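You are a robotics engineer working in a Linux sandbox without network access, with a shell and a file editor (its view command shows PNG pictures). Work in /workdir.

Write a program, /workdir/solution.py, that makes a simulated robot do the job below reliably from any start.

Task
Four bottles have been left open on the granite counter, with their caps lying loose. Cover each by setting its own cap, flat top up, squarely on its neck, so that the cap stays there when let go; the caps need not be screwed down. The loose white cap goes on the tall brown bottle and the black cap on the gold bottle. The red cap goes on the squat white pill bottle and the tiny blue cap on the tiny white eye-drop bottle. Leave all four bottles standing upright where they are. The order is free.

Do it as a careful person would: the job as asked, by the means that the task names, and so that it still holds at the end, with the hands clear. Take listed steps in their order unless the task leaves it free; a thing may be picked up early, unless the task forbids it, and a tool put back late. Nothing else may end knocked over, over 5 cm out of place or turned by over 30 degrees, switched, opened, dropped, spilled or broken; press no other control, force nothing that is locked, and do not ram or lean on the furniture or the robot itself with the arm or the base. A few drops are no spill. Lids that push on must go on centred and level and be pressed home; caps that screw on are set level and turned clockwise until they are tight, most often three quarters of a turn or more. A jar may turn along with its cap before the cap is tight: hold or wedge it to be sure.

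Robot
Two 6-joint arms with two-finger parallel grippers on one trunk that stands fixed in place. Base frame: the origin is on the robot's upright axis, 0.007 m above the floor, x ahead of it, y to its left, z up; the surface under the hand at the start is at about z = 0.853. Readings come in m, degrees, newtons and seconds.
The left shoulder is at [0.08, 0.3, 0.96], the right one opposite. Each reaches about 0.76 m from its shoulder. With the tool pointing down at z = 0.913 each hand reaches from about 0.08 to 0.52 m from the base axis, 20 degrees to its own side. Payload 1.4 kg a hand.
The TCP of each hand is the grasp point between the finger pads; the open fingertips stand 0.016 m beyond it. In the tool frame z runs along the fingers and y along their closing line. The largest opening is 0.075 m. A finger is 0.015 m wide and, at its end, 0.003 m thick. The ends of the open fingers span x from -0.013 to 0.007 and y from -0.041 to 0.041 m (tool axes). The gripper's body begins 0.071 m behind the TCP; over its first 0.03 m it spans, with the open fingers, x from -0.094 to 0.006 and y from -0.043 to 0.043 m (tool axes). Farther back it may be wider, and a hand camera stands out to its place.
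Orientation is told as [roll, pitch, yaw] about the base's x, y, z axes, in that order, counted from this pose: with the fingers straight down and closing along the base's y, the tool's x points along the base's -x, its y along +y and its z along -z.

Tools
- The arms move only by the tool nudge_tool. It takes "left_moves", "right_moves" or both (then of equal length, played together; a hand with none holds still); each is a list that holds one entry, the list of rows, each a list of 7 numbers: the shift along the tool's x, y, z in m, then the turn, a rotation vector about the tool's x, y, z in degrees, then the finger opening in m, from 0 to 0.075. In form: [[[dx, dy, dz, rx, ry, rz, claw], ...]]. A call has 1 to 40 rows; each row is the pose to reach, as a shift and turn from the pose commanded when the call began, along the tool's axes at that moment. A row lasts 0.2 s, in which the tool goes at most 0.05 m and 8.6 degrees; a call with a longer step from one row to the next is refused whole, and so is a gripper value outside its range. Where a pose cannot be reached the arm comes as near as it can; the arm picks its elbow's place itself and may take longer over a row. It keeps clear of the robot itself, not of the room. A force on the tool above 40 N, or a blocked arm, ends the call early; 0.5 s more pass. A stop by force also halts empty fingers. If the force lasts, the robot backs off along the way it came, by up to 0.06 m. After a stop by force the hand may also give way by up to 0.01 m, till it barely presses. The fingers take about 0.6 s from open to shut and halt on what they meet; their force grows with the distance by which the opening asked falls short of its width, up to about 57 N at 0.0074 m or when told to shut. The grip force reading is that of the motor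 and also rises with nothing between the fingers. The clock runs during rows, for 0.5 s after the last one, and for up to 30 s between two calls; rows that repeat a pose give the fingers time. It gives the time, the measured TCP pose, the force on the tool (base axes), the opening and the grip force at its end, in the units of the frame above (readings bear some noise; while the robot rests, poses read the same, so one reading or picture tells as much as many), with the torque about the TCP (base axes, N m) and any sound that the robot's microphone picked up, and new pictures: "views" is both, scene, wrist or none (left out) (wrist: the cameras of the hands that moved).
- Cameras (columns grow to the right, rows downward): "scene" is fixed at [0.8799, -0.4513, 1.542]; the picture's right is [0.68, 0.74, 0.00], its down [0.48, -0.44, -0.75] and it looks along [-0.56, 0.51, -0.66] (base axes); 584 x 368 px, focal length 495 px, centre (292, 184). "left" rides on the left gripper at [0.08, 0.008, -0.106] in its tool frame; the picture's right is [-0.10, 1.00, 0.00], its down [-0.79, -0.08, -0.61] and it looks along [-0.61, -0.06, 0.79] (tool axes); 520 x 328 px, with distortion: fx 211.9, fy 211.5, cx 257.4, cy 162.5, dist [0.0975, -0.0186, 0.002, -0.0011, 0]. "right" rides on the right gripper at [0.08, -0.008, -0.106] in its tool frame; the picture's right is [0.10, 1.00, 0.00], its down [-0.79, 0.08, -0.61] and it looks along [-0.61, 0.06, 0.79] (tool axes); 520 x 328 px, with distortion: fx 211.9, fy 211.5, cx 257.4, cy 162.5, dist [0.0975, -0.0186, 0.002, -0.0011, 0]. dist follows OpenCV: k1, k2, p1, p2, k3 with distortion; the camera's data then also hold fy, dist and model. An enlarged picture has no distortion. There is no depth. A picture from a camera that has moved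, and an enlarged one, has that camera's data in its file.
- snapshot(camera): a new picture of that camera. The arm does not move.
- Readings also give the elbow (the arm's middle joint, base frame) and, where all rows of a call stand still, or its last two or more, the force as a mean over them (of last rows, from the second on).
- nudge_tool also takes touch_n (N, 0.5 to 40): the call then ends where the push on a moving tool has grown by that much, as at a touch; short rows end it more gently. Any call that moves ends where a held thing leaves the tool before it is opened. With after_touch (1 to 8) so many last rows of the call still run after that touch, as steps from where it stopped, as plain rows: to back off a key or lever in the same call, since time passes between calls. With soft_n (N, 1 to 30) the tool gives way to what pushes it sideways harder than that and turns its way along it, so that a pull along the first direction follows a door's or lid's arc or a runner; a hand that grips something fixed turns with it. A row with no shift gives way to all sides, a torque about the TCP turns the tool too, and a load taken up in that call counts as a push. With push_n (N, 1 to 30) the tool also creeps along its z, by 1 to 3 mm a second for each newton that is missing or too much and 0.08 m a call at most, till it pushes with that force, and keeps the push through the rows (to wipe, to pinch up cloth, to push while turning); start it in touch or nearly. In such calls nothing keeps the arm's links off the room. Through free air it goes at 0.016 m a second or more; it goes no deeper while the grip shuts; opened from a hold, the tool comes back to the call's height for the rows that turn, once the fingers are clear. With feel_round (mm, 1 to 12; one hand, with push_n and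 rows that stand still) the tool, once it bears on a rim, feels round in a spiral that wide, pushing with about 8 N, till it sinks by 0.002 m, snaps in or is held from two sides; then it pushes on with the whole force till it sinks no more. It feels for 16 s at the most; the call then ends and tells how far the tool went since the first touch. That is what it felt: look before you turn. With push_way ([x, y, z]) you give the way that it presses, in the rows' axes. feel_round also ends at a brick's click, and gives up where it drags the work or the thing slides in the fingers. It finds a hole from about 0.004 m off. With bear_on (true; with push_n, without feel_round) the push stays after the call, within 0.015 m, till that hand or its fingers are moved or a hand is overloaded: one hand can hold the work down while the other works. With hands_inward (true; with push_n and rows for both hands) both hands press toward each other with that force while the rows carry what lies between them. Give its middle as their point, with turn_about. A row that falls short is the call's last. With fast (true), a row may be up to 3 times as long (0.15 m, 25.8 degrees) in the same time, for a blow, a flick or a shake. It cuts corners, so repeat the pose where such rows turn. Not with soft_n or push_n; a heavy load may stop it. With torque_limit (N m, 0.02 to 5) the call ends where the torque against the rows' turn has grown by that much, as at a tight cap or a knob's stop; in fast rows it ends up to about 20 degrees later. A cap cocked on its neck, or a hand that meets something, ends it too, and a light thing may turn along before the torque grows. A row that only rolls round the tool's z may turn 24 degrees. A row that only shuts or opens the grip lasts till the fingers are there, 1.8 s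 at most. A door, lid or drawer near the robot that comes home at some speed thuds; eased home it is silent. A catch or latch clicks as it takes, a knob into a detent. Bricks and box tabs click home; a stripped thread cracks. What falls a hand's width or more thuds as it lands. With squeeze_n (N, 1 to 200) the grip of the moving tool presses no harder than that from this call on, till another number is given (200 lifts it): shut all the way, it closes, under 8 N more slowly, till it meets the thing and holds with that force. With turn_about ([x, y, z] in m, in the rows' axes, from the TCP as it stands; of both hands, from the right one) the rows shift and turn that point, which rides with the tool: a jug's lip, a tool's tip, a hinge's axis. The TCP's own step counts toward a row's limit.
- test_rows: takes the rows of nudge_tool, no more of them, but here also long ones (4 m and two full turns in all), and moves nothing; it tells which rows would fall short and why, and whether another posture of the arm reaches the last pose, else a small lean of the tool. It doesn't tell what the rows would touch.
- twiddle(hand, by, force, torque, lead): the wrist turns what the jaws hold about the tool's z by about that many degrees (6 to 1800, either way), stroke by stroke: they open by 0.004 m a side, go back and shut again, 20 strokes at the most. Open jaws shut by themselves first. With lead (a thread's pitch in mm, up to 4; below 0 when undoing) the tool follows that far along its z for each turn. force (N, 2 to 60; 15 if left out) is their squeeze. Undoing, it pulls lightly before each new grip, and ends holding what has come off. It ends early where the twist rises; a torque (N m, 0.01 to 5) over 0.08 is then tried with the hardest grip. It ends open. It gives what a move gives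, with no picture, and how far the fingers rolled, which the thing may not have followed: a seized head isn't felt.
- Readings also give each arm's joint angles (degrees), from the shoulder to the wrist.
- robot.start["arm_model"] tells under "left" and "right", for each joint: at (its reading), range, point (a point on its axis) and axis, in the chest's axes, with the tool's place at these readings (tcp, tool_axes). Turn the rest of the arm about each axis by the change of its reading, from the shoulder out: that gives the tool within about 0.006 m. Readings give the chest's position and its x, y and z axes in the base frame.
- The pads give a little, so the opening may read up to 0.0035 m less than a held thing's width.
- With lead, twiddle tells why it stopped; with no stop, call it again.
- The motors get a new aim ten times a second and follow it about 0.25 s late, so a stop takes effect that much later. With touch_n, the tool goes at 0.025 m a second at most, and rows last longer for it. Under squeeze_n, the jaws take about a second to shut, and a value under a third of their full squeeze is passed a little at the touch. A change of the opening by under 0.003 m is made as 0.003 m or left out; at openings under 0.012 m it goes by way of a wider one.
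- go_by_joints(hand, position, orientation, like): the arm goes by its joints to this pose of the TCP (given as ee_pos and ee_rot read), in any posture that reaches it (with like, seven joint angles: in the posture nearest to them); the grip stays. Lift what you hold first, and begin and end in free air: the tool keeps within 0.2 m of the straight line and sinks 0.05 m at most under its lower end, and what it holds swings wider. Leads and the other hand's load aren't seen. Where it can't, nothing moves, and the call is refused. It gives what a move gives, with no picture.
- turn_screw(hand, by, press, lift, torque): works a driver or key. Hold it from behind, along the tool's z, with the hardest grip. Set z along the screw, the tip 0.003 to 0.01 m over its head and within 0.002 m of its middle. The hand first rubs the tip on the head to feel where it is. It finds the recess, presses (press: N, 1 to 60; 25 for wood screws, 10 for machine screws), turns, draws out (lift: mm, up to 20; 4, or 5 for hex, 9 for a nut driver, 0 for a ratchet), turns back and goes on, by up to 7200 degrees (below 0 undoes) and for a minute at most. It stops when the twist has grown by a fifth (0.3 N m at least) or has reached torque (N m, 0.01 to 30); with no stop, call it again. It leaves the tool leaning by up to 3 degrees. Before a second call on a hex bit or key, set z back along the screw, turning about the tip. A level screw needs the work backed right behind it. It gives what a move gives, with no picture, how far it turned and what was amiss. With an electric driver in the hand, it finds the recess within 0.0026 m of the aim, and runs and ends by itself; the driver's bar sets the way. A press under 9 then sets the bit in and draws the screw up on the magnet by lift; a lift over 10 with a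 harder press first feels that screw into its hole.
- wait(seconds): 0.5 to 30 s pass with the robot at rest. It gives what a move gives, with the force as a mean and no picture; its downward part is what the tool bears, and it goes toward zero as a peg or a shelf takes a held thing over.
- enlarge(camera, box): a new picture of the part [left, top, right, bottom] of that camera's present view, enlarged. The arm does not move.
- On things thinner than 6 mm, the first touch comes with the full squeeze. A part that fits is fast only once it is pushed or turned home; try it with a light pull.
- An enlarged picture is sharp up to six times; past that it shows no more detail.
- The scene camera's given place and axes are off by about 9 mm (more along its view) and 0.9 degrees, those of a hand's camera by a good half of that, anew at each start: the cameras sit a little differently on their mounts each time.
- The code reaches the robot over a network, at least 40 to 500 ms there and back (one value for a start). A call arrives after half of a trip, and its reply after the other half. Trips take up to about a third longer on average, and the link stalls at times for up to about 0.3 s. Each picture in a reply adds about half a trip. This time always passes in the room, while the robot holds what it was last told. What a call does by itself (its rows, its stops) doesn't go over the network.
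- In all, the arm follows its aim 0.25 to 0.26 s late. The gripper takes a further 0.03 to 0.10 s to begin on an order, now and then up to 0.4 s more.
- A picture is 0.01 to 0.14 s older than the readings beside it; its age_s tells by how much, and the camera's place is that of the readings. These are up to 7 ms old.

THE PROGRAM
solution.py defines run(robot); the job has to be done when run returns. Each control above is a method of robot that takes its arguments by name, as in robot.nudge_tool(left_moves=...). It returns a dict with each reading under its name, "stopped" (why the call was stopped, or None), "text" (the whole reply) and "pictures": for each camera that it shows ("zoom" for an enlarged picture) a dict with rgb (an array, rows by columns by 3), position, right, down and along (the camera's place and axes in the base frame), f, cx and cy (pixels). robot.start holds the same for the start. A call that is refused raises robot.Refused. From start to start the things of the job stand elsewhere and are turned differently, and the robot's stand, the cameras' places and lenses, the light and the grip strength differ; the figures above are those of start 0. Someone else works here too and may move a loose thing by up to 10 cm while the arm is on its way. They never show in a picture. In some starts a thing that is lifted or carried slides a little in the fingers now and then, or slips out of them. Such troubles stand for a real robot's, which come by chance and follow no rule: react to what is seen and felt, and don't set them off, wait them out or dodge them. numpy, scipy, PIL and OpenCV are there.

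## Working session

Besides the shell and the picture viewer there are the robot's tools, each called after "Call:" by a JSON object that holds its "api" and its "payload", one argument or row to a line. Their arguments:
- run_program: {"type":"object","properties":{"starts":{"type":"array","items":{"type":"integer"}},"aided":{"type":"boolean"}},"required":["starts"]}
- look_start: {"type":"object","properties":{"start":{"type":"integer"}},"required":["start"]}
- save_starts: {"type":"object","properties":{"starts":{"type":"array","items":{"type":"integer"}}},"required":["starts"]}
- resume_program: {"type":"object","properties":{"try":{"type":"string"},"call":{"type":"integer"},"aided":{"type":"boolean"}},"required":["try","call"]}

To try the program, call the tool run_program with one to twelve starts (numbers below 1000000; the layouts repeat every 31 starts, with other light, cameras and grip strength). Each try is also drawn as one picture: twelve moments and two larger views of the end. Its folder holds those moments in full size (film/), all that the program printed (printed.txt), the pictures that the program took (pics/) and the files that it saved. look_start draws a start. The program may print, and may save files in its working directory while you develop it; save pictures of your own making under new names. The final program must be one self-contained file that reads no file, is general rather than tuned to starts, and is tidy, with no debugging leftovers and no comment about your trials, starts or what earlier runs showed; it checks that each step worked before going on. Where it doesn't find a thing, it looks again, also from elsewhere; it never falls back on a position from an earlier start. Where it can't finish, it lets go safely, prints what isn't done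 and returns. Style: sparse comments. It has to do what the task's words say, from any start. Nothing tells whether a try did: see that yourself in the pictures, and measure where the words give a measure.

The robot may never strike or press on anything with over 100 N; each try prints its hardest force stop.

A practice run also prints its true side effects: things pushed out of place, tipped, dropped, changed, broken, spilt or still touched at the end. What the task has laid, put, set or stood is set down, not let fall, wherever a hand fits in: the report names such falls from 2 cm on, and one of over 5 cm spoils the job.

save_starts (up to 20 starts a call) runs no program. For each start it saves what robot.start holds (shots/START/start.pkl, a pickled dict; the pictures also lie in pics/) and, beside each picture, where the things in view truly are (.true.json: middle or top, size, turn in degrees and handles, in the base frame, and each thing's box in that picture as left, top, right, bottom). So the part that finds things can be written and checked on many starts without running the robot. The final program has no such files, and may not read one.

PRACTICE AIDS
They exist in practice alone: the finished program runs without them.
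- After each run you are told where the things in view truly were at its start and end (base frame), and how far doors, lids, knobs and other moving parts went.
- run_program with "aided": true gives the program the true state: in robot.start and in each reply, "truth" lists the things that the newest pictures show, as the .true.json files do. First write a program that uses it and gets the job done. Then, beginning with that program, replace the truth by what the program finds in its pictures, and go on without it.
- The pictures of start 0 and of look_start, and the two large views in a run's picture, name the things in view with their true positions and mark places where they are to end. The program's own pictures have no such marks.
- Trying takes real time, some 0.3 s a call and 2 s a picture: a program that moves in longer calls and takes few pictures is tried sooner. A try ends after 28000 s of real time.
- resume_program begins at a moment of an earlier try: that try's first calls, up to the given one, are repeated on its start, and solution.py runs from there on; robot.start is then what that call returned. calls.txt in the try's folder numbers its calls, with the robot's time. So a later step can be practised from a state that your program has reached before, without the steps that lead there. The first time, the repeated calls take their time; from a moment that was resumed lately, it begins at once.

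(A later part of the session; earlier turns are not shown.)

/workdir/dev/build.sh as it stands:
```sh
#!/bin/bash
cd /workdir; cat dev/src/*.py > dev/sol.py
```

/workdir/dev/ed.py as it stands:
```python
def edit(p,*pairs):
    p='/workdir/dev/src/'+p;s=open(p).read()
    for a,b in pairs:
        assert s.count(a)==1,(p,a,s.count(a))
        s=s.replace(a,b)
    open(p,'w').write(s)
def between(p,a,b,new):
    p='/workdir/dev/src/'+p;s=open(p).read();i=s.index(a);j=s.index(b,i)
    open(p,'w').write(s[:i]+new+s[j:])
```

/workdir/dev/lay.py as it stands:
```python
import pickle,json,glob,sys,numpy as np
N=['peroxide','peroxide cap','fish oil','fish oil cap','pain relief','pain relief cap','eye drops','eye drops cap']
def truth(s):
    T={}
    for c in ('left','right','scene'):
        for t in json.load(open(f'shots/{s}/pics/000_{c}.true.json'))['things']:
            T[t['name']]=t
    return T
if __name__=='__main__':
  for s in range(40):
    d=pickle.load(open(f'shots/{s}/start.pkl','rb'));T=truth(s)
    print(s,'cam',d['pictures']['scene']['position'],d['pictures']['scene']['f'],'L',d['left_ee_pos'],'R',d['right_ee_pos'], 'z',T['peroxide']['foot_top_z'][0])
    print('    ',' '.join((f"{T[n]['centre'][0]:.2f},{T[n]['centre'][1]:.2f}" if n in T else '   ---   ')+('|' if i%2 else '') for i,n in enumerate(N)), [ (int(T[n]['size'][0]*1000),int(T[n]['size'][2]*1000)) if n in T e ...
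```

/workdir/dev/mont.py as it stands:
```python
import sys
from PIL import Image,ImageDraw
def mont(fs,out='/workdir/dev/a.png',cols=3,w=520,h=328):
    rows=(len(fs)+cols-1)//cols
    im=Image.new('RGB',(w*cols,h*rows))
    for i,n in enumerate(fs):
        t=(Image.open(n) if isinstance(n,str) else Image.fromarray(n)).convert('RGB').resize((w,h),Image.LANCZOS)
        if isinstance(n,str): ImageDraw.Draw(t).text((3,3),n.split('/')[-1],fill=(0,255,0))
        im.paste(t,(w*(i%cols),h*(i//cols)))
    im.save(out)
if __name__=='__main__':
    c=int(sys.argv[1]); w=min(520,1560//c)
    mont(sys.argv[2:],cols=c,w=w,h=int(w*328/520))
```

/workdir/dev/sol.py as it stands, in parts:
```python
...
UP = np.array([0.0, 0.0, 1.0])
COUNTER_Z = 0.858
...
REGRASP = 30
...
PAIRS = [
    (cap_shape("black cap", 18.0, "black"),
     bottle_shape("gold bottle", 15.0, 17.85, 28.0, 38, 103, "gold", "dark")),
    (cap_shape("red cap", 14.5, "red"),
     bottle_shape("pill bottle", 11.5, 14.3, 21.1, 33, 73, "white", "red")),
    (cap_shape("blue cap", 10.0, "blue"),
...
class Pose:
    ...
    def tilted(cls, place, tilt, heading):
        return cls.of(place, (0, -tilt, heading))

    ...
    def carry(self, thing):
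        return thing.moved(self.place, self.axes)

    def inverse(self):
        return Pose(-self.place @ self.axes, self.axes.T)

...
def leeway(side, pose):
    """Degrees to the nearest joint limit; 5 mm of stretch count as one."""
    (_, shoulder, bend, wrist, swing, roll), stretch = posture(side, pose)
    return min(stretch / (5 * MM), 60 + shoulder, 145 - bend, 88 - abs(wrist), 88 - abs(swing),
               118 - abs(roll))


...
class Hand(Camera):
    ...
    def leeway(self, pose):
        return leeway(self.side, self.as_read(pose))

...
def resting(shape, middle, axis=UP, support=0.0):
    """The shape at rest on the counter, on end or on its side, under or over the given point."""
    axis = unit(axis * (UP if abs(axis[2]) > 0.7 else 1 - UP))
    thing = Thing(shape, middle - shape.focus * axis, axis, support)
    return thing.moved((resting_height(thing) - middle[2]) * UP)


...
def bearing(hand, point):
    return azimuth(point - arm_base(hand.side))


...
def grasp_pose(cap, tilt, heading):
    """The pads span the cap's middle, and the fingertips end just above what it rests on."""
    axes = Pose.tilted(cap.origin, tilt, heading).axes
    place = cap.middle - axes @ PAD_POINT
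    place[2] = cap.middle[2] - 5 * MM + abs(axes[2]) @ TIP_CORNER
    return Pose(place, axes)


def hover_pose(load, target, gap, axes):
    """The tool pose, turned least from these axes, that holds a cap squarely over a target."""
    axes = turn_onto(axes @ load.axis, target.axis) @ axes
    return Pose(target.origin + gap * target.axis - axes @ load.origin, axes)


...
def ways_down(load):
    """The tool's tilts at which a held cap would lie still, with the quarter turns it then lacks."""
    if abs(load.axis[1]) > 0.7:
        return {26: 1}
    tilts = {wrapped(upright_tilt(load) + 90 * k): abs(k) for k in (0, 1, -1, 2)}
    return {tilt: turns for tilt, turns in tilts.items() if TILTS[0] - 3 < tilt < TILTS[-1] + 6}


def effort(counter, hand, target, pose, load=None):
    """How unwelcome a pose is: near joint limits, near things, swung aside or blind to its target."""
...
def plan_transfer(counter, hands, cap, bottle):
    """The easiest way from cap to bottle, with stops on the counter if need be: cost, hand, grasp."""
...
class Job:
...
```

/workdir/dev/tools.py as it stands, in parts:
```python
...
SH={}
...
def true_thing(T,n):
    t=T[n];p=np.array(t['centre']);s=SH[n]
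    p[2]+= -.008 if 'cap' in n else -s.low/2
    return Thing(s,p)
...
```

```bash
cd /workdir/dev; cat src/70_plan.py
```

```text
# ---------------------------------------------------------------- planning

def cheapest(options):
    return min(options, key=lambda option: option[0])


def parked(hand):
    return Pose.tilted((0.28, 0.34 * hand.side, 1.08), 34, -10 * hand.side).moved(hand.shift, hand.lean)


def bearing(hand, point):
    return azimuth(point - arm_base(hand.side))


def jaw_room(cap):
    return 2 * cap.radius + 18 * MM


def grasp_pose(cap, tilt, heading):
    """The pads span the cap's middle, and the fingertips end just above what it rests on."""
    axes = Pose.tilted(cap.origin, tilt, heading).axes
    place = cap.middle - axes @ PAD_POINT
    place[2] = cap.middle[2] - 5 * MM + abs(axes[2]) @ TIP_CORNER
    return Pose(place, axes)


def hover_pose(load, target, gap, axes):
    """The tool pose, turned least from these axes, that holds a cap squarely over a target."""
    axes = turn_onto(axes @ load.axis, target.axis) @ axes
    return Pose(target.origin + gap * target.axis - axes @ load.origin, axes)


def upright_tilt(load):
    return azimuth(-load.axis[[2, 0]])


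def ways_down(load):
    """The tool's tilts at which a held cap would lie still, with the quarter turns it then lacks."""
    if abs(load.axis[1]) > 0.7:
        return {26: 1}
    tilts = {wrapped(upright_tilt(load) + 90 * k): abs(k) for k in (0, 1, -1, 2)}
    return {tilt: turns for tilt, turns in tilts.items() if TILTS[0] - 3 < tilt < TILTS[-1] + 6}


def effort(counter, hand, target, pose, load=None):
    """How unwelcome a pose is: near joint limits, near things, swung aside or blind to its target."""
    room = min(hand.leeway(pose.moved(rise * UP)) for rise in (0, 10 * MM))
    opening = jaw_room((load or target).shape)
    gap = counter.clearance(pose, opening, load, [target.shape]) if room > 1 else 0
    blind = gap <= 0 or not counter.exposed(pose.points(hand.mount) + 0.02 * UP, target)
    swing = wrapped(azimuth(pose.ahead) - bearing(hand, target.origin))
    strain = 10 * ramp(room, 9, 0) ** 2 + 25 * ramp(gap, ROOMY, 0) ** 3
    return strain + (swing / 40) ** 2 + 6 * blind + HOPELESS * (gap < 4 * MM)


def best_heading(counter, hand, target, pose_at, load=None):
    def option(heading):
        pose = pose_at(heading)
        return effort(counter, hand, target, pose, load), pose, heading

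    if not target.on_end:
        return cheapest(map(option, azimuth(target.axis) + np.arange(0, 360, 90)))[:2]
    rough = cheapest(map(option, bearing(hand, target.origin) + np.arange(-84, 85, 7)))[2]
    return cheapest(map(option, rough + np.arange(-4, 5, 2)))[:2]


def plan_place(counter, hand, load, bottle):
    tilt = upright_tilt(load)

    def pose_at(heading):
        return hover_pose(load, bottle, 0, Pose.tilted(bottle.origin, tilt, heading).axes)

    if not bottle or min(ways_down(load).values()) > 0:
        return HOPELESS, None
    cost, pose = best_heading(counter, hand, bottle, pose_at, load)
    return cost + ((tilt - 28) / (14 if tilt > 28 else 3)) ** 2, pose


def plan_transfer(counter, hands, cap, bottle):
    """The easiest way from cap to bottle, with stops on the counter if need be: cost, hand, grasp."""
    options = []
    for hand, tilt in itertools.product(hands, TILTS):
        cost, grasp = best_heading(counter, hand, cap, functools.partial(grasp_pose, cap, tilt))
        if cost < HOPELESS:
            load = grasp.inverse().carry(cap)
            detour = REGRASP * (1 + min(ways_down(load).values()) / 2)
            cost += min(plan_place(counter, hand, load, bottle)[0], detour)
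        options.append((cost, hand, grasp))
    return cheapest(options)


def plan_set_down(counter, hands, hand):
    """Where near the counter's edge, and which way up, the held cap is easiest to take on from."""
    (corner, inward), load = counter.edge, hand.load
    bottle, options = counter.things.get(BOTTLE_OF[load.shape]), []

    def option(point, tilt, swing):
        axes = Pose.tilted(point, tilt, bearing(hand, point) + swing).axes
        spot = resting(load.shape, point, axes @ load.axis)
        pose = hover_pose(load, spot, 0, axes)
        return effort(counter, hand, spot, pose, load), spot, pose

    for aside, depth, tilt in itertools.product(np.arange(-0.36, 0.37, 0.06), (0.05, 0.1), ways_down(load)):
        point = corner + depth * inward + aside * np.cross(UP, inward)
        ways = [option(point, tilt, swing) for swing in range(-90, 91, 15)]
        for cost, spot, pose in [cheapest(ways)] if ways[0][1].on_end else ways:
            onward = plan_transfer(counter, hands, spot, bottle)[0] if bottle and cost < 15 else HOPELESS
            options.append((cost + onward, spot, pose))
    return cheapest(options)[1:]


def within_reach(hand, pose):
    """The pose, tilted outward as far as the arm needs to get there."""
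    hinge = spin(np.radians(bearing(hand, pose.place)) * UP)[:, 1]
    options = [pose.moved(0, spin(-np.radians(more) * hinge)) for more in range(0, 46, 3)]
    return max(options, key=lambda option: min(hand.leeway(option), 3))


def plan_route(counter, hand, goal):
    """Waypoints to the goal: up, across and down, no higher than it takes to keep clear."""
    start, options = hand.pose, []

    def gap(a, b):
        return min(counter.clearance(pose, hand.width, hand.load) for pose in a.steps_to(b, 0.015))

    enough = min(35 * MM, gap(start, start) - 2 * MM, gap(goal, goal) - 2 * MM)
    lowest = min(start.place[2], goal.place[2])
    for height in np.arange(lowest, max(lowest, SAFE_Z) + 0.03, 0.025):
        top, over = (within_reach(hand, end.moved((height - end.place[2]) * UP))
                     if height > end.place[2] else end for end in (start, goal))
        lack = max(enough - min(gap(start, top), gap(over, goal)),
                   max(enough, 18 * MM) - min(gap(top, top), gap(top, over)))
        options.append((lack, [top, top, over, goal]))
        if lack <= 0:
            break
    return cheapest(options)[1]


def plan_witness(counter, witness, hand, bottle):
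    """A pose from which the free hand's camera sees the bottle from the working hand's side."""
    ahead = unit((bottle.origin - hand.eye) * (1, 1, 0))
    arm = np.linspace(arm_base(hand.side), bottle.origin, 20)
    arm = np.r_[arm, hand.pose.points(PALM)][:, :2]
    options = [(HOPELESS, parked(witness))]
    for angle, away, tilt in itertools.product(range(30, 111, 8), (0.2, 0.26, 0.34), (35, 50)):
        way = spin(-np.radians(angle) * witness.side * UP) @ ahead
        place = np.append((bottle.origin - away * way)[:2], SAFE_Z)
        pose = Pose.tilted(place, tilt, azimuth(way))
        eye = pose.points(witness.mount)
        inward = counter.inward(np.array([eye, place])).max()
        apart = min(length(arm - point[:2]).min() for point in (eye, place))
        if witness.leeway(pose) > 3 and inward < 0.17 and apart > 0.15:
            screened = not counter.exposed(eye, bottle)
            cost = ((angle - 85) / 30) ** 2 + 8 * away + len(counter.screens(eye, bottle)) + 5 * screened
            options.append((cost, pose))
    return cheapest(options)[1]
```

```bash
cd /workdir/dev; cat src/80_job.py; cat flip_plan.py; cat dist.py
```

```text
# ---------------------------------------------------------------- the job

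class Job:
    def __init__(self, robot):
        self.robot = robot
        self.scene = Camera(robot, "scene")
        self.hands = [Hand(robot, "left", 1), Hand(robot, "right", -1)]
        self.cameras = [self.scene, *self.hands]
        self.counter = Counter()
        self.picks = dict.fromkeys(CAPS, 0)
        self.doubted, self.approaches = [], 0

    def travel(self, hand, goal):
        hand.follow(plan_route(self.counter, hand, within_reach(hand, goal)))

    def park(self):
        for hand in sorted(self.hands, key=lambda hand: self.counter.inward(hand.pose.place)):
            if length(hand.pose.place - parked(hand).place) > 0.03:
                if hand.load:
                    hand.ease_up(hand.cap.origin[2] + CAP_HEIGHT)
                self.travel(hand, parked(hand))

    def prepare(self):
        counter, scene = self.counter, self.scene
        for hand in self.hands:
            hand.follow([hand.pose.moved((-0.02, 0, 0.11)), parked(hand)])
            hand.calibrate()
        sightings, views = [], scene.quarters()
        for shape in BOTTLES + CAPS:
            for seen in counter.scan(scene, views, shape):
                if seen.support > PLAIN:
                    sightings.append(seen)
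                    counter.enter(counter.grounded(scene, seen))
                    break
        for seen in scene.level(sightings):
            counter.enter(counter.grounded(scene, seen))
        if sightings:
            counter.edge = find_counter_edge(scene.shoot(0, 1), counter.others())

    def missing(self):
        """The shapes to look for, tall ones first."""
        known = {*self.counter.things, *(hand.load.shape for hand in self.hands if hand.load)}
        caps = [cap for cap in CAPS if CAPPED[cap] not in known]
        joined = [CAPPED[cap] for cap in caps if cap in self.counter.handled and not {cap, BOTTLE_OF[cap]} & known]
        return [shape for shape in [*joined, *map(BOTTLE_OF.get, caps), *caps] if shape not in known]

    def take_bearings(self, camera, target, count=3):
        """Fix the pose of a camera that has moved by the things round a target, bottles first."""
        def distance(thing):
            return length((thing.origin - target.origin)[:2])

        if camera.doubt_at(target.origin) < 4 * MM:
            return
        marks = sorted(self.counter.others(target.shape), key=lambda t: distance(t) + 0.15 * (t.shape in CAPS))
        for thing in marks[:count + 2]:
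            if count:
                count -= self.counter.confirm(camera, thing, 1.5 * MM + 0.015 * distance(thing)) > 0

    def evidence(self, thing, cameras):
        for camera in cameras:
            self.take_bearings(camera, thing, 2)
            yield self.counter.confirm(camera, thing)

    def cameras_near(self, point):
        return sorted(self.cameras, key=lambda camera: length(camera.eye - point))

    def place_anew(self, camera, known):
        self.take_bearings(camera, known)
        seen = self.counter.sight(camera, known, 25 * MM)
        if seen and seen.support > (FAIR if self.counter.exposed(camera.eye, seen) else PLAIN):
            self.counter.enter(self.counter.grounded(camera, seen))
            return True
        return False

    def refresh(self):
        """Keep the things on the counter in mind only if some camera still sees them there."""
        standing = [thing for thing in self.counter.others() if not aloft(thing)]
        unseen = [thing for thing in standing if not self.place_anew(self.scene, thing)]
        for thing in unseen:
            del self.counter.things[thing.shape]
        for thing in unseen:
            for camera in self.cameras_near(thing.origin):
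                if camera in self.hands and self.place_anew(camera, thing):
                    break

    def lookouts(self):
        """The cameras where they are, and then the hands' cameras at other places."""
        yield from self.cameras
        for (y, heading), hand in itertools.product(((0.1, 0), (0.48, -15)), self.hands):
            self.travel(hand, Pose.tilted((0.32, y * hand.side, SAFE_Z), 30, heading * hand.side))
            yield hand
            self.park()

    def hunt(self):
        """Look for what is missing. A doubtful find counts only if nothing plainer turns up."""
        counter, leads = self.counter, []
        middle = Thing(None, counter.edge[0] + 0.1 * counter.edge[1])
        for camera in self.lookouts():
            self.take_bearings(camera, middle, 4)
            views, seconds = camera.quarters(), [other for other in self.cameras if other is not camera]
            for shape in self.missing():
                for seen in counter.scan(camera, views, shape) if shape in self.missing() else ():
                    thing = counter.grounded(camera, seen)
                    if thing.support <= PLAIN:
                        thing.support += sum(max(mark - 0.5, 0) for mark in self.evidence(thing, seconds))
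                    if thing.support > PLAIN:
                        counter.enter(thing)
                        break
                    leads.append(thing)
            if not self.missing():
                break
        for lead in sorted(leads, key=lambda lead: -lead.support):
            if lead.support > FAIR and lead.shape in self.missing():
                counter.enter(lead)

    def survey(self):
        """Draw back, check that all is where it was, and look for what is not."""
        things = self.counter.things
        self.park()
        for cap in self.counter.handled:
            if BOTTLE_OF[cap] in things and (cap in self.missing() or cap in things and aloft(things[cap])):
                self.inspect(cap, things[BOTTLE_OF[cap]])
        self.refresh()
        if self.missing():
            self.hunt()
            self.park()

    def inspect(self, shape, bottle):
        """Note how a cap that no hand holds sits on its bottle, if it is there."""
        counter = self.counter
        counter.things.pop(shape, None)
        guess = Thing(shape, bottle.origin - SEAT_DEPTH * UP)
        views = self.neck_views(bottle, guess)
        cap = self.cap_in(views, guess, 3, 0.6) or self.cap_in(views, guess, 15, 0.45)
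        if cap and sunk(cap, bottle, 0.7 * SEAT_DEPTH):
            counter.enter(Thing(CAPPED[shape], counter.things.pop(bottle.shape).origin))
        elif cap:
            counter.enter(cap)

    def neck_views(self, bottle, cap):
        """Pictures of a neck and the cap over it, each placed by the neck as it shows it."""
        views, middle = [], (cap.middle + bottle.middle) / 2
        for camera in self.cameras_near(middle):
            if camera.covers(middle):
                radius = 7 * MM + 2 * camera.doubt_at(middle)
                view = camera.close_up(middle, length(cap.middle - middle) + 1.2 * cap.shape.span + radius)
                screens = [cap, *self.counter.screens(view.eye, bottle)]
                neck = locate([view], bottle, radius, 2, screens, max(radius, 0.03 * view.depth(middle)), 0.4)
                if neck:
                    views.append(view.anchored(neck, bottle))
                    camera.register(neck, bottle, 0.3 * MM)
        return views

    def cap_in(self, views, guess, sway, need):
        screens = {thing for view in views for thing in self.counter.screens(view.eye, guess)
                   if thing.shape is not BOTTLE_OF[guess.shape]}
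        nearest = min(self.hands, key=lambda hand: length(hand.pose.place - guess.origin))
        radius = (4 + 0.6 * sway) * MM
        return views and locate(views, guess, radius, sway, [*screens, *nearest.solids()], 3 * MM, need)

    def gauge(self, hand, bottle):
        """The held cap's pose over the bottle. It may have slid in the fingers."""
        views = self.neck_views(bottle, hand.cap)
        for sway, need in ((5, 0.55), (15, 0.4)):
            cap = self.cap_in(views, hand.cap, sway, need)
            if cap:
                hand.load = hand.pose.inverse().carry(cap)
                return cap
        raise Trouble(f"the {hand.load.shape.name} is not seen over the {bottle.shape.name}")

    def check_way(self, hand, things):
        """Look whether these have been moved. One that a survey has since borne out was only hidden."""
        cameras = sorted(self.cameras, key=lambda camera: camera not in (self.scene, hand))
        for thing in things:
            hidden = any(length(thing.origin - place) < 6 * MM for place in self.doubted)
            if not any(self.evidence(thing, cameras)) and not hidden:
                self.doubted.append(thing.origin)
                raise Trouble(f"the {thing.shape.name} is not seen where it was")

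    def bottles_near(self, *points):
        return [thing for thing in self.counter.others(*CAPS)
                if length((np.array(points) - thing.origin)[:, :2]).min() < 0.2]

    def home_in(self, hand, target):
        """Fix the hand's pose by its target; where that is hidden, another camera has to see it."""
        self.take_bearings(hand, target, 1)
        hand.loosen(3 * MM)
        if not self.counter.confirm(hand, target, 0.5 * MM):
            self.check_way(hand, [target])

    def stand_off(self, hand, pose, target):
        place = pose.place - 0.1 * pose.ahead
        self.travel(hand, Pose.tilted((*place[:2], SAFE_Z), 32, azimuth(pose.ahead)))
        self.take_bearings(hand, target)
        self.check_way(hand, self.bottles_near(place, pose.place))

    def check_lie(self, hand, cap):
        seen = self.counter.sight(hand, cap, 15 * MM, locate_fallen)
        if seen and seen.support > FAIR and degrees_between(seen.axis, cap.axis) > 20:
            self.counter.enter(self.counter.grounded(hand, seen))
            raise Trouble(f"the {cap.shape.name} lies another way up than it seemed")

    def pick(self, hand, cap, grasp):
        shape = cap.shape
        hand.opening = jaw_room(shape)
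        self.take_bearings(hand, cap, 2)
        self.stand_off(hand, grasp, cap)
        if shape in self.counter.handled and not aloft(cap):
            self.check_lie(hand, cap)
        for rise in (0.12, 0.06):
            self.travel(hand, grasp.moved(rise * UP))
            self.home_in(hand, cap)
        hand.settle(within_reach(hand, grasp.moved(0.022 * UP)))
        self.home_in(hand, cap)
        hand.settle(grasp.moved(3 * MM * UP))
        for _ in range(4):
            if length(hand.pose.place - grasp.place) > 1.8 * MM:
                hand.settle(grasp)
        if length(hand.pose.place - grasp.place) > 5 * MM:
            raise Trouble(f"the fingers did not get down round the {shape.name}")
        hand.take(cap)
        del self.counter.things[shape]
        self.counter.handled.add(shape)
        hand.follow([within_reach(hand, grasp.moved(0.03 * UP))], 0.012)

    def approach(self, hand, bottle, pose):
        witness = self.hands[hand is self.hands[0]]
        self.check_way(hand, self.bottles_near(hand.pose.place, pose.place))
        self.travel(hand, pose.moved(0.035 * UP))
        self.home_in(hand, bottle)
        witness.opening = WIDE_OPEN
        self.travel(witness, plan_witness(self.counter, witness, hand, bottle))
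        self.take_bearings(witness, bottle, 1)
        self.gauge(hand, bottle)
        level = hover_pose(hand.load, bottle, 10 * MM, pose.axes)
        if length(level.twist_to(pose)[3:]) > np.radians(10):
            raise Trouble(f"the {hand.load.shape.name} has turned in the fingers")
        hand.settle(level)

    def seat(self, hand, bottle):
        """Line the cap up and lower it, again and again, until it is seen all the way on the neck."""
        axes, tries = hand.pose.axes, 0
        for _ in range(25):
            cap = self.gauge(hand, bottle)
            *aside, gap = cap.origin - bottle.origin
            if sunk(cap, bottle, 0.8 * SEAT_DEPTH):
                return
            if sunk(cap, bottle, 1.5 * MM):
                hand.creep(bottle.origin, MM - SEAT_DEPTH)
                continue
            hand.ease_up(bottle.origin[2] + 1.5 * MM)
            if tries == 7:
                break
            if length(aside) > 4 * MM or degrees_between(cap.axis, UP) > 3.5:
                hand.settle(hover_pose(hand.load, bottle, 7 * MM, axes))
            elif gap > 6 * MM:
                hand.creep(bottle.origin, 4 * MM)
            else:
                hand.creep(bottle.origin, -3 * MM)
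                tries += 1
        raise Trouble(f"the {cap.shape.name} would not go over the neck")

    def let_go(self, hand):
        self.counter.enter(hand.cap)
        shape, hand.load, self.doubted = hand.load.shape, None, []
        hand.grip(jaw_room(shape))
        hand.follow([within_reach(hand, hand.pose.moved(0.035 * UP))], 0.008)

    def set_down(self, hand):
        spot, pose = plan_set_down(self.counter, self.hands, hand)
        self.stand_off(hand, pose, spot)
        self.travel(hand, pose.moved(0.04 * UP))
        self.take_bearings(hand, spot, 2)
        hand.settle(pose.moved(6 * MM * UP))
        hand.creep(hand.cap.origin, -12 * MM)
        self.let_go(hand)

    def next_pick(self):
        things = self.counter.things
        plans = [(*plan_transfer(self.counter, self.hands, things[cap], things[bottle]), things[cap])
                 for cap, bottle in PAIRS if cap in things and bottle in things and self.picks[cap] < 9]
        plans = [(cost + 15 * self.picks[cap.shape], hand, cap, grasp)
                 for cost, hand, grasp, cap in plans if cost < HOPELESS]
        return plans and cheapest(plans)[1:]

    def advance(self):
        """Take one cap as far as it will go; False when nothing is left that can be done."""
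        self.survey()
        hand = next((hand for hand in self.hands if hand.load), None)
        if not hand:
            choice = self.next_pick()
            if not choice:
                return False
            hand, cap, grasp = choice
            self.picks[cap.shape] += 1
            self.pick(hand, cap, grasp)
            self.approaches = 0
        bottle = self.counter.things.get(BOTTLE_OF[hand.load.shape])
        cost, pose = plan_place(self.counter, hand, hand.load, bottle)
        self.approaches += 1
        if cost > REGRASP or self.approaches > 3:
            self.set_down(hand)
        else:
            self.approach(hand, bottle, pose)
            self.seat(hand, bottle)
            self.let_go(hand)
        return True

    def attempt(self, step, *arguments):
        try:
            return step(*arguments)
        except (Trouble, self.robot.Refused) as trouble:
            print(f"Setback: {trouble}.")
            return True

    def work(self):
        self.attempt(self.prepare)
        for _ in range(32):
            if not self.attempt(self.advance):
                break
        for hand in 3 * self.hands:
            if hand.load:
                self.attempt(self.set_down, hand)
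        self.attempt(self.park)
        for cap, bottle in PAIRS:
            if CAPPED[cap] not in self.counter.things:
                print(f"Not done: the {cap.name} is not seen on the {bottle.name}.")


def run(robot):
    Job(robot).work()
from tools import *
import os,time;os.chdir('/workdir')
from lay import truth
class R: pass
rng=np.random.default_rng(1)
def rp(h,P): return '%s t%.0f s%.0f'%(h.name[0],np.degrees(np.arctan2(-P.axes[2,0],-P.axes[2,2])),wrapped(azimuth(P.ahead)-bearing(h,P.place)))
for s in map(int,sys.argv[1:]):
    r=R();r.start=pickle.load(open(f'shots/{s}/start.pkl','rb'));T=truth(s)
    job=Job(r);C=job.counter
    if len([n for n in SH if n in T])<8: print(s,'partial');continue
    for n in SH: C.things[SH[n]]=resting(SH[n],true_thing(T,n).middle)
    for h in job.hands: h.shift=np.array([0,0,COUNTER_Z-T['peroxide']['foot_top_z'][0]])
    a=np.radians(T['fish oil cap']['yaw']);inw=np.array([np.cos(a),np.sin(a),0])
    C.edge=(C.things[SH['fish oil cap']].origin-.062*inw,inw)
    c,b=PAIRS[s%4]
    while 1:
        p=C.things[b].origin+rng.uniform(-.09,.09,3)
        if all(length((t.origin-p)[:2])>t.shape.radius+c.radius+.012 for t in C.others(c)): break
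    C.enter(resting(c,p,-UP if rng.random()<.5 else circle(36)[rng.integers(36)]));t0=time.time()
    o=[str(C.things[c].middle[:2])+str(C.things[c].axis)]
    for k in range(6):
        cost,h,g=plan_transfer(C,job.hands,C.things[c],C.things[b]);o.append('pick %.0f %s'%(cost,rp(h,g)))
        if cost>=HOPELESS: break
        h.load=g.inverse().carry(C.things.pop(c));cost,p=plan_place(C,h,h.load,C.things[b])
        if cost<=REGRASP: o.append('DONE %.0f'%cost);break
        spot,p=plan_set_down(C,job.hands,h);o.append('down %.0f %s z%.0f'%(effort(C,h,spot,p,h.load),rp(h,p)[2:],spot.axis[2]));C.enter(spot);h.load=None
    print(s,c.name,' | '.join(o),round(time.time()-t0),flush=True)
"""dev-only: emulated troubles"""
from rec import *
import rec
class D: rng=None;done=set();fake=None;slip=None;job=None;modes=None;slide=None
def free_offset(job,thing,lo=.01):
    for _ in range(200):
        a=D.rng.uniform(0,2*np.pi);r=D.rng.uniform(lo,.1);o=r*np.array([np.cos(a),np.sin(a),0])
        p=thing.origin+o
        if .04<job.counter.inward(p)<(.15 if thing.shape in CAPS else .22) and all(length((t.origin-p)[:2])>t.shape.radius+thing.shape.radius+.03 for t in job.counter.others(thing.shape)): return o
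    return np.zeros(3)
def corrupt(job,shape,trig):
    t=job.counter.things[shape];o=free_offset(job,t)
    job.counter.things[shape]=t.moved(o);D.fake=(shape,o,trig,t.origin+o)
    sol.print('[%s by %s at %.2f]'%(shape.name,mm(-o)[:2].astype(int),trig))
_np=Job.next_pick
def next_pick(s):
    c=_np(s)
    if c and c[1].shape not in D.done:
        sh=c[1].shape;D.done.add(sh);m=D.modes.pop(0)
        if m=='cap': corrupt(s,sh,D.rng.choice([1,.25,.16,.09]))
        if m=='bottle': corrupt(s,BOTTLE_OF[sh],D.rng.choice([1,.25,.16,.09]))
        if m=='other':
            o=s.counter.others(BOTTLE_OF[sh],*CAPS);corrupt(s,min(o,key=lambda t:length(t.origin-c[1].origin)-(t.shape not in BOTTLES)).shape,1)
        if m in('cap','bottle','other'):
            cost,h,g=plan_transfer(s.counter,s.hands,s.counter.things[sh],s.counter.things[BOTTLE_OF[sh]])
            return [h,s.counter.things[sh],g] if cost<HOPELESS else _np(s) or c
        if m.startswith('slip'): D.slip=m
        if m=='slide': D.slide=1
    return c
Job.next_pick=next_pick
_sight=Counter.sight
def sight(s,camera,guess,radius,*a):
    if D.fake and min(length(h.pose.place-D.fake[3]) for h in D.job.hands)<D.fake[2]: D.fake=None;log('TRIGGER')
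    if D.fake and guess.shape is D.fake[0]:
        r=_sight(s,camera,guess.moved(-D.fake[1]),radius,*a)
        return r and r.moved(D.fake[1])
    return _sight(s,camera,guess,radius,*a)
Counter.sight=sight
wrap(Job,'survey',before=lambda s:setattr(D,'fake',None))
wrap(Job,'prepare',before=lambda s:setattr(D,'job',s))
def slide(s,h,*a):
    if D.slide:
        D.slide=None;a=D.rng.uniform(-16,16);d=D.rng.uniform(-5,5,3)*(1,0,1)*MM
        h.load=h.load.moved(d,spin((0,np.radians(a),0)),h.load.middle);sol.print('[slide %s %.0f]'%(mm(d),a))
wrap(Job,'approach',before=slide)
class Slipper:
    def __init__(s,rb): s.rb=rb;s.start=rb.start;s.Refused=rb.Refused
    def __getattr__(s,n): return getattr(s.rb,n)
    def nudge_tool(s,**k):
        st=[f.name for f in traceback.extract_stack()]
        h=D.job and next((h for h in D.job.hands if h.load and h.name+'_moves' in k),None)
        if h and D.slip and {'slip_lift':'pick' in st,'slip_carry':'travel' in st,'slip_neck':'seat' in st}[D.slip]:
            rows=k[h.name+'_moves'][0];n=int(D.rng.integers(min(2,len(rows)-1),len(rows)))
            rows=[list(r) for r in (rows+rows[-1:]*3)[:n+3]]
            for r in rows[n:]: r[6]=h.width+.008
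            rows+=[rows[-1][:6]+[0]]*2
            k[h.name+'_moves']=[rows];r=dict(s.rb.nudge_tool(**k));r['stopped']='left the tool'
            sol.print('[%s %s z %.0f]'%(D.slip,h.load.shape.name,1000*(r[h.name+'_ee_pos'][2]-COUNTER_Z-.018)));D.slip=None
            return r
        return s.rb.nudge_tool(**k)
def go(robot,modes,n=4):
    D.rng=np.random.default_rng(int(abs(sum(robot.start['left_ee_pos']))*1e4+robot.start['pictures']['scene']['rgb'].sum()))
    D.modes=[str(m) for m in D.rng.permutation(modes)][:n]+['']*4
    main(Slipper(robot),sol.run)
```

```bash
cd /workdir/dev; cat tools.py; cat plan_test.py; cat rec.py; ./build.sh; time python flip_plan.py 5 9 19
```

```text
import sys,pickle,glob; sys.path.insert(0,'/workdir/dev')
from sol import *
import sol
from mont import mont
np.set_printoptions(precision=2,suppress=True,linewidth=200)
TN=['fish oil','pain relief','eye drops','peroxide']
SH={}
for n,(c,b) in zip(TN,PAIRS): SH[n]=b;SH[n+' cap']=c
SH2=dict(SH,**{n+'*':CAPPED[c] for n,c in zip(TN,CAPS)})
def true_thing(T,n):
    t=T[n];p=np.array(t['centre']);s=SH[n]
    p[2]+= -.008 if 'cap' in n else -s.low/2
    return Thing(s,p)
def draw(view,things,scale=2,crop=None,flip=False,text=None,edges=False):
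    im=cv2.resize(np.clip(view.rgb,0,255).astype(np.uint8),None,fx=scale,fy=scale,interpolation=cv2.INTER_CUBIC)
    for t in things:
        if t is None: continue
        P,_,pl,ex=t.outline(view.eye,5*view.depth(t.origin)/view.f,[o for o in things if o is not t and o is not None])
        for u,e in zip(view.project(P),ex):
            cv2.circle(im,tuple(int(v) for v in np.clip(np.round(((u+.5)*scale-.5)*16),-1e6,1e6)),16,(0,255,0) if e>.6 else (0,255,255),-1,cv2.LINE_AA,4)
    if crop:
        t=things[0];u=view.project(t.middle)*scale;r=crop*t.shape.span*view.f/view.depth(t.origin)*scale
        im=cv2.getRectSubPix(im,(int(2*r),int(2*r)),tuple(map(float,u)))
    if flip: im=np.ascontiguousarray(im[::-1,::-1])
    if text: cv2.putText(im,text,(4,int(im.shape[0]*.07)+4),0,im.shape[1]/800+.15,(255,0,255),1+im.shape[1]//400)
    return im
_logs={}
def load(run):
    if run not in _logs: _logs[run]=pickle.load(open(f'/workdir/runs/{run}/log.pkl','rb'))
    return _logs[run]
def unpack(p): return p and (Thing(SH2[p[0]],*p[1:]) if p[0]!='solid' else Solid(p[1]))
def getloc(run,i):
    D=load(run);l=dict(D['locs'][i])
    if 'view' in l:
        v=D['views'][l['view']];l['views']=[View(cv2.imdecode(v[1],1),*v[2:6])];l['cams']=[v[6]]
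    else:
        l['cams']=[D['views'][v[0]][1] for v in l['views']];l['views']=[View(cv2.imdecode(D['views'][v[0]][0],1),*v[1:]) for v in l['views']]
    l['view'],l['cam']=l['views'][0],l['cams'][0]
    l['guess'],l['res']=unpack(l['guess']),unpack(l['res']);l['others']=[unpack(o) for o in l['others']]
    return l
def drawloc(l,res=None,crop=1.7,text='',size=390):
    v=l['view'];t=res or l['res'];u=v.project(t.middle);r=crop*t.shape.span*v.f/v.depth(t.origin) if crop else 170
    if not crop: u=v.size/2
    k=size/(2*r);sg=1 if l['cam']=='scene' else -1
    M=np.c_[np.eye(2)*k*sg,size/2-k*sg*u]
    im=cv2.warpAffine((255*(v.rgb/255)**.7).astype(np.uint8),M,(size,size),flags=cv2.INTER_CUBIC)
    P,_,pl,ex=t.outline(v.eye,9/k*v.depth(t.origin)/v.f,l['others'])
    for q,e in zip(v.project(P)*k*sg+M[:,2],ex):
        cv2.circle(im,tuple(int(x) for x in np.clip(np.round(q*16),-1e6,1e6)),14,(0,255,0) if e>.6 else (0,255,255),-1,cv2.LINE_AA,4)
    cv2.putText(im,text+' %.2f'%t.support,(4,16),0,.5,(255,0,255),2)
    return im
def show(items,cols=4,crop=1.7):
    size=min(390,1560//cols)
    mont([drawloc(dict(l,view=v,cam=c),crop=crop,text=f'{r[9:]}:{i}',size=size) for r,i in items for l in [getloc(r,i)] for v,c in zip(l['views'],l['cams'])],cols=cols,w=size,h=size)
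from tools import *
import os,time;os.chdir('/workdir')
from lay import truth
class R: pass
for s in map(int,sys.argv[1:]):
    r=R();r.start=pickle.load(open(f'shots/{s}/start.pkl','rb'));T=truth(s)
    job=Job(r);C=job.counter
    if len([n for n in SH if n in T])<8: print(s,'partial');continue
    for n in SH: C.things[SH[n]]=resting(SH[n],true_thing(T,n).middle)
    for h in job.hands: h.shift=np.array([0,0,COUNTER_Z-T['peroxide']['foot_top_z'][0]])
    a=np.radians(T['fish oil cap']['yaw']);inw=np.array([np.cos(a),np.sin(a),0])
    C.edge=(C.things[SH['fish oil cap']].origin-.062*inw,inw)
    t0=time.time();o=[]
    for c,b in PAIRS:
        cost,h,g=plan_transfer(C,job.hands,C.things[c],C.things[b])
        tilt=round(degrees_between(g.axes[:,2],-UP));load=g.inverse().carry(C.things[c]);p=plan_place(C,h,load,C.things[b])[1]
        o.append('%s%d c%4.1f gap%2.0f/%2.0f lee%2.0f'%(h.name[0],tilt,cost,C.clearance(g,jaw_room(c),None,[c])*1000,C.clearance(p,jaw_room(c),load,[b])*1000,h.leeway(p)))
    print('%2d'%s,' | '.join(o),round(time.time()-t0,1))
"""dev-only: logs what sol does"""
import sys,time,pickle,traceback; sys.path.insert(0,'/workdir/dev')
import sol
from sol import *
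np.set_printoptions(precision=1,suppress=True,linewidth=200)
TN=['fish oil','pain relief','eye drops','peroxide']
NAME={}
for n,(c,b) in zip(TN,PAIRS): NAME[b]=n;NAME[c]=n+' cap';NAME[CAPPED[c]]=n+'*'
class S: clock=0;T={};calls=0;locs=[];views=[];data=[];f=None;last=None;held=[]
def log(*a):
    if S.f is None: S.f=open('log.txt','w')
    print('%5.1f c%d'%(S.clock,S.calls),*a,file=S.f,flush=True)
def mm(v): return np.round(np.array(v)*1000,1)
def lean(a): return np.round(np.degrees(a[:2]),1)
class Rec:
    def __init__(s,robot):
        s.rb=robot;s.start=robot.start;s.Refused=robot.Refused;s.upd(robot.start)
    def upd(s,r):
        S.clock=r.get('clock',S.clock)
        for t in r.get('truth',[]):
            if sum(u['name']==t['name'] for u in r['truth'])>1 or 'tablet' in t['name'] or 'link' in t['name'] or 'tilt' not in t or 'centre' not in t: continue
            o=S.T.get(t['name']);S.T[t['name']]=t
            if o and t['name'] not in S.held and (length(np.array(o['centre'])-t['centre'])>.0015 or abs(o['tilt']-t['tilt'])>1): log('TRUTH moved',t['name'],mm(np.array(t['centre'])-o['centre']),t['tilt'])
    def __getattr__(s,n):
        def f(**k):
            S.calls+=1
            r=getattr(s.rb,n)(**k);s.upd(r)
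            if n!='enlarge':
                S.last=r
                for l in r['text'].split('\n'):
                    if not l.startswith(('clock','left_','right_','chest')) and 'joints allow' not in l: log('TEXT',l[:200])
            return r
        return f
_locate=sol.locate
def pack(t): return ('solid',t.corners) if isinstance(t,Solid) else t and (NAME[t.shape],t.origin,t.axis,t.support)
def locate2(views,guess,radius,sway,others,slack,need):
    t=_locate(views,guess,radius,sway,others,slack,-1)
    S.locs.append(dict(views=[(S.ids[id(v.rgb)],v.eye,v.axes,v.f,v.centre) for v in views],guess=pack(guess),radius=radius,sway=sway,others=[pack(o) for o in others],slack=slack,res=pack(t),truth=dict(S.T),caller=sys._getframe(1).f_code.co_name))
    log('  L%d'%(len(S.locs)-1),'+'.join(S.views[S.ids[id(v.rgb)]][1] for v in views),guess.shape.name,'r%.0f d%.0f'%(radius*1000,views[0].depth(guess.origin)*1000),mm(t.origin-guess.origin),lean(t.axis),'s%.2f'%t.support,'' if t.support>need else 'MISS')
    return t if t.support>need else None
S.ids={}
def shot(r,s,*a):
    S.ids[id(r.rgb)]=len(S.views);S.views.append((cv2.imencode('.png',r.rgb.astype(np.uint8))[1],s.name))
sol.locate=locate2;Counter.sight.__defaults__=(locate2,)
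def wrap(obj,name,before=None,after=None):
    f=getattr(obj,name)
    def g(*a,**k):
        if before: before(*a,**k)
        r=f(*a,**k)
        if after: after(r,*a,**k)
        return r
    setattr(obj,name,g)
wrap(Camera,'shoot',after=shot)
def true_mid(sh):
    t=S.T.get(NAME[sh].strip('*'))
    if not t: return np.full(3,np.nan)
    return np.array(t['centre'])+(sh.focus-(sh.low+sh.high*(sh in CAPS))/2)*UP
def rpy(P): return Rotation.from_matrix(P.axes*(-1,1,-1)).as_euler('xyz',degrees=True)
wrap(Counter,'enter',after=lambda r,s,t:log('ENTER',t.shape.name,mm(t.origin),np.round(t.axis*100).astype(int),'s%.2f'%t.support,'err',mm(s.things[t.shape].middle-true_mid(t.shape))))
wrap(Hand,'register',after=lambda r,s,*a:log('     reg',r,'chi %.1f'%getattr(s,'chi',0),mm(s.shift),Rotation.from_matrix(s.lean).as_rotvec(degrees=True)))
wrap(Hand,'calibrate',after=lambda r,s:log('mount',s.name,mm(s.mount)))
wrap(Hand,'follow',after=lambda r,s,p,*a,**k:log('follow',s.name,[int(x.place[2]*1000) for x in p[:-1]],mm(p[-1].place),rpy(p[-1]),'err',mm(s.pose.place-p[-1].place),'w%.1f'%(s.width*1000)))
wrap(Hand,'settle',after=lambda r,s,p,*a,**k:log('settle',s.name,mm(p.place),rpy(p),'lee %.1f'%s.leeway(p),'err',mm(s.pose.place-p.place),'jl',str(np.round(100*(posture(s.side,s.aim)[0]-posture(s.side,s.read)[0])).astype(int)),'w%.1f'%(s.width*1000)))
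wrap(Hand,'creep',before=lambda s,*d:setattr(S,'c0',S.calls),after=lambda r,s,m,g:log('creep',mm(g),'->',mm(s.cap.origin-m),'n',S.calls-S.c0,'lee %.1f'%s.leeway(s.pose),'w%.1f'%(s.width*1000)))
wrap(Job,'survey',before=lambda s:log('SURVEY'),after=lambda r,s:log('SURVEYED missing',[x.name for x in s.missing()]))
wrap(Job,'pick',before=lambda s,h,c,g:log('PICK',c.shape.name,h.name,rpy(g)))
wrap(Job,'seat',before=lambda s,*a:setattr(S,'g0',S.ng),after=lambda r,s,h,b:(log('SEATED',b.shape.name,S.ng-S.g0),print(h.load.shape.name,S.ng-S.g0,end='; ')))
sol.print=lambda *a:(log('PRINT',*a),print(*a))
S.ng=0
wrap(Job,'gauge',before=lambda *a:setattr(S,'ng',S.ng+1))
wrap(sol,'plan_transfer',after=lambda r,c,h,cap,b:log('PLAN',cap.shape.name,'%.1f'%r[0],r[1].name,rpy(r[2])))
def true_rel(b):
    c,t=S.T.get(NAME[b.shape]+' cap'),S.T.get(NAME[b.shape])
    return (mm(np.array(c['centre'])-t['centre']-(.008-b.shape.low/2)*UP),c['tilt'],t['tilt']) if c and t else ()
wrap(Job,'gauge',after=lambda r,s,h,b:log('GAUGE',mm(r.origin-b.origin),lean(r.axis),'s%.2f'%r.support,'load',mm(h.load.origin),'%.0f'%degrees_between(h.load.axis,-UP),'true',*true_rel(b)))
wrap(Job,'set_down',before=lambda s,h:(log('SETDOWN'),print('SETDOWN',end='; ')))
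wrap(Hand,'play',before=lambda s,*a,**k:s.load and setattr(S,'held',[NAME[s.load.shape]]))
wrap(Job,'survey',after=lambda r,s:setattr(S,'held',[NAME[h.load.shape] for h in s.hands if h.load]))
def main(robot,fn):
    t0=time.process_time()
    try: fn(Rec(robot))
    except Exception: log(traceback.format_exc());print(traceback.format_exc()[-300:])
    log('cpu',time.process_time()-t0)
    pickle.dump(dict(locs=S.locs,views=S.views,data=S.data),open('log.pkl','wb'))
5 red cap [0.63 0.23][0.17 0.98 0.  ] | pick 49 l t38 s-3 | down 0 t26 s15 z0 | pick 13 l t-28 s104 | DONE 6 12
9 red cap [0.63 0.17][-0.34  0.94  0.  ] | pick 56 l t50 s-58 | down 3 t50 s76 z0 | pick 14 l t-28 s-104 | DONE 7 14
19 white cap [ 0.39 -0.16][ 0.  0. -1.] | pick 45 l t62 s0 | down 0 t62 s0 z-1 | pick 45 l t74 s2 | down 0 t74 s0 z-1 | pick 45 l t74 s2 | down 0 t74 s0 z-1 | pick 45 l t74 s2 | down 0 t74 s0 z-1 | pick 45 l t74 s2 | down 0 t74 s0 z-1 | pick 45 l t74 s2 | down 0 t74 s0 z-1 38
real	1m4.457s
user	1m4.538s
sys	0m0.048s
```

```bash
cd /workdir/dev; cat > t3.py <<'EOF'
from tools import *
import os,time;os.chdir('/workdir')
from lay import truth
class R: pass
s=19
r=R();r.start=pickle.load(open(f'shots/{s}/start.pkl','rb'));T=truth(s)
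job=Job(r);C=job.counter
for n in SH: C.things[SH[n]]=resting(SH[n],true_thing(T,n).middle);print(n,C.things[SH[n]].origin)
for h in job.hands: h.shift=np.array([0,0,COUNTER_Z-T['peroxide']['foot_top_z'][0]])
a=np.radians(T['fish oil cap']['yaw']);inw=np.array([np.cos(a),np.sin(a),0])
C.edge=(C.things[SH['fish oil cap']].origin-.062*inw,inw);print(C.edge)
c,b=PAIRS[3];del C.things[c]
cap=resting(c,np.array([.39,-.16,0]),-UP)
for t in (74,78):
  load=grasp_pose(cap,t,0).inverse().carry(cap);print(ways_down(load))
  tilt=min(ways_down(load));h=job.hands[0]
  for aside in np.arange(-.36,.37,.12):
    point=C.edge[0]+.05*inw+aside*np.cross(UP,inw);o=[]
    for sw in range(-120,121,30):
        axes=Pose.tilted(point,tilt,bearing(h,point)+sw).axes
        spot=resting(c,point,axes@load.axis);pose=hover_pose(load,spot,0,axes)
        e=effort(C,h,spot,pose,load)
        o.append('%3.0f/%3.0f/%3.0f'%(e,h.leeway(pose),plan_transfer(C,job.hands,spot,C.things[b])[0] if e<50 else 0))
    print(point[:2],*o)
EOF
python t3.py
```

```text
fish oil [ 0.65 -0.12  0.96]
fish oil cap [ 0.51 -0.11  0.86]
pain relief [0.59 0.11 0.93]
pain relief cap [0.53 0.05 0.86]
eye drops [0.72 0.11 0.92]
eye drops cap [0.54 0.2  0.86]
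peroxide [ 0.47 -0.21  1.01]
peroxide cap [ 0.51 -0.29  0.86]
(array([ 0.44, -0.11,  0.86]), array([ 1.  , -0.07,  0.  ]))
{np.float64(-16.0): 1, np.float64(74.0): 2}
[ 0.47 -0.47] 150/-60/  0 146/-72/  0 143/-82/  0 142/-90/  0 141/-92/  0 142/-90/  0 143/-82/  0 146/-72/  0 150/-60/  0
[ 0.48 -0.35] 150/-41/  0 146/-52/  0 143/-63/  0 142/-70/  0 141/-73/  0 142/-70/  0 143/-63/  0 146/-52/  0 150/-41/  0
[ 0.49 -0.23] 150/-23/  0 146/-34/  0 143/-45/  0 142/-52/  0 141/-54/  0 142/-52/  0 143/-45/  0 146/-34/  0 150/-23/  0
[ 0.49 -0.11] 150/-12/  0 146/-19/  0 143/-29/  0 142/-36/  0 141/-38/  0 142/-36/  0 143/-29/  0 146/-19/  0 150/-12/  0
[0.5  0.01]  19/  5/ 49 146/-21/  0 143/-27/  0 142/-30/  0 141/-32/  0 142/-30/  0 143/-27/  0 146/-21/  0  27/  5/ 52
[0.51 0.13]  11/  8/ 46 146/ -8/  0 143/-28/  0 142/-32/  0 141/-33/  0 142/-32/  0 143/-28/  0 146/ -8/  0  13/  8/ 46
[0.52 0.25] 129/  8/  0 146/ -2/  0 143/-29/  0 142/-32/  0 141/-33/  0 142/-32/  0 143/-29/  0 146/ -2/  0   9/  8/ 47
{np.float64(-12.0): 1, np.float64(78.0): 2}
[ 0.47 -0.47] 150/-62/  0 146/-71/  0 143/-80/  0 142/-87/  0 141/-89/  0 142/-87/  0 143/-80/  0 146/-71/  0 150/-62/  0
[ 0.48 -0.35] 150/-42/  0 146/-52/  0 143/-61/  0 142/-67/  0 141/-70/  0 142/-67/  0 143/-61/  0 146/-52/  0 150/-42/  0
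[ 0.49 -0.23] 150/-25/  0 146/-34/  0 143/-43/  0 142/-49/  0 141/-51/  0 142/-49/  0 143/-43/  0 146/-34/  0 150/-25/  0
[ 0.49 -0.11] 150/-14/  0 146/-19/  0 143/-27/  0 142/-33/  0 141/-35/  0 142/-33/  0 143/-27/  0 146/-19/  0 150/-14/  0
[0.5  0.01] 150/  0/  0 146/-21/  0 143/-25/  0 142/-28/  0 141/-29/  0 142/-28/  0 143/-25/  0 146/-21/  0 150/  0/  0
[0.51 0.13]  12/  7/ 46 146/ -7/  0 143/-27/  0 142/-29/  0 141/-30/  0 142/-29/  0 143/-27/  0 146/ -7/  0  14/  7/ 46
[0.52 0.25]  28/  7/ 47 146/ -1/  0 143/-27/  0 142/-30/  0 141/-30/  0 142/-30/  0 143/-27/  0 146/ -1/  0   9/  7/ 47
```

```bash
cd /workdir/dev; python - <<'EOF'
from ed import *
edit('src/70_plan.py',('range(-90, 91, 15)','range(-120, 121, 15)'),('cost < 15 else','cost < REGRASP else'))
EOF
./build.sh; (python flip_plan.py 5 9 19 0 1 2 3 4 6 > a.txt &  python flip_plan.py 7 8 10 11 12 13 14 15 16 > b.txt; wait); cat a.txt b.txt
```

```text
5 red cap [0.63 0.23][0.17 0.98 0.  ] | pick 49 l t38 s-3 | down 0 t26 s15 z0 | pick 13 l t-28 s104 | DONE 6 11
9 red cap [0.63 0.17][-0.34  0.94  0.  ] | pick 56 l t50 s-58 | down 3 t50 s76 z0 | pick 14 l t-28 s-104 | DONE 7 14
19 white cap [ 0.39 -0.16][ 0.  0. -1.] | pick 45 l t62 s0 | down 0 t62 s0 z-1 | pick 45 l t74 s2 | down 0 t74 s0 z-1 | pick 45 l t74 s2 | down 0 t74 s0 z-1 | pick 45 l t74 s2 | down 0 t74 s0 z-1 | pick 45 l t74 s2 | down 0 t74 s0 z-1 | pick 45 l t74 s2 | down 0 t74 s0 z-1 41
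0 black cap [ 0.64 -0.25][ 0.  0. -1.] | pick 131 r t38 s0 0
1 red cap [0.66 0.1 ][0.94 0.34 0.  ] | pick 62 l t54 s39 | down 0 t54 s0 z0 | pick 45 l t30 s0 | down 0 t30 s0 z0 | pick 45 l t30 s0 | down 0 t30 s0 z0 | pick 45 l t30 s0 | down 0 t30 s0 z0 | pick 45 l t30 s0 | down 0 t30 s0 z0 | pick 45 l t30 s0 | down 0 t30 s0 z0 36
2 blue cap [0.58 0.25][-0.17  0.98  0.  ] | pick 45 l t26 s16 | down 0 t26 s0 z0 | pick 15 l t-28 s89 | DONE 10 13
3 white cap [ 0.63 -0.11][-0.94  0.34  0.  ] | pick 131 l t74 s16 0
4 black cap [0.63 0.08][-0. -1.  0.] | pick 123 l t50 s21 0
6 blue cap [0.54 0.34][0.34 0.94 0.  ] | pick 46 l t30 s-24 | down 0 t26 s15 z0 | pick 13 l t-28 s104 | DONE 6 5
7 white cap [ 0.67 -0.17][0. 1. 0.] | pick 131 r t50 s-12 0
8 black cap [ 0.59 -0.2 ][-0.77  0.64  0.  ] | pick 66 r t26 s40 | down 0 t26 s0 z0 | pick 13 r t-28 s89 | DONE 6 22
10 blue cap [0.43 0.22][ 0.  0. -1.] | pick 46 l t62 s-29 | down 1 t62 s15 z-1 | pick 45 l t70 s7 | down 1 t70 s15 z-1 | pick 45 l t70 s7 | down 1 t70 s15 z-1 | pick 45 l t70 s7 | down 1 t70 s15 z-1 | pick 45 l t70 s7 | down 1 t70 s15 z-1 | pick 45 l t70 s7 | down 1 t70 s15 z-1 74
11 white cap [ 0.39 -0.25][ 0.  0. -1.] | pick 49 l t78 s54 | down 10 t-12 s-90 z0 | pick 20 l t-16 s89 | DONE 11 10
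12 black cap [ 0.64 -0.01][-0.17 -0.98  0.  ] | pick 131 l t58 s18 0
13 red cap [0.37 0.29][ 0.  0. -1.] | pick 45 r t78 s-12 | down 7 t-12 s90 z0 | pick 18 r t-22 s-89 | DONE 8 15
14 blue cap [0.67 0.09][ 0.94 -0.34  0.  ] | pick 54 l t50 s-1 | down 11 t50 s-30 z0 | pick 22 r t-22 s-94 | DONE 12 8
15 white cap [ 0.51 -0.26][ 0.  0. -1.] | pick 45 r t62 s-2 | down 9 t-28 s89 z0 | pick 15 r t-28 s-89 | DONE 6 14
16 black cap [0.42 0.13][ 0.98 -0.17  0.  ] | pick 49 l t62 s15 | down 0 t62 s0 z0 | pick 45 l t58 s0 | down 0 t58 s0 z0 | pick 45 l t58 s0 | down 0 t58 s0 z0 | pick 45 l t58 s0 | down 0 t58 s0 z0 | pick 45 l t58 s0 | down 0 t58 s0 z0 | pick 45 l t58 s0 | down 0 t58 s0 z0 19Traceback (most recent call last):
  File "<stdin>", line 2, in <module>
  File "/workdir/dev/ed.py", line 2, in edit
    p='/workdir/dev/src/'+p;s=open(p).read()
                              ~~~~^^^
FileNotFoundError: [Errno 2] No such file or directory: '/workdir/dev/src/src/70_plan.py'
```

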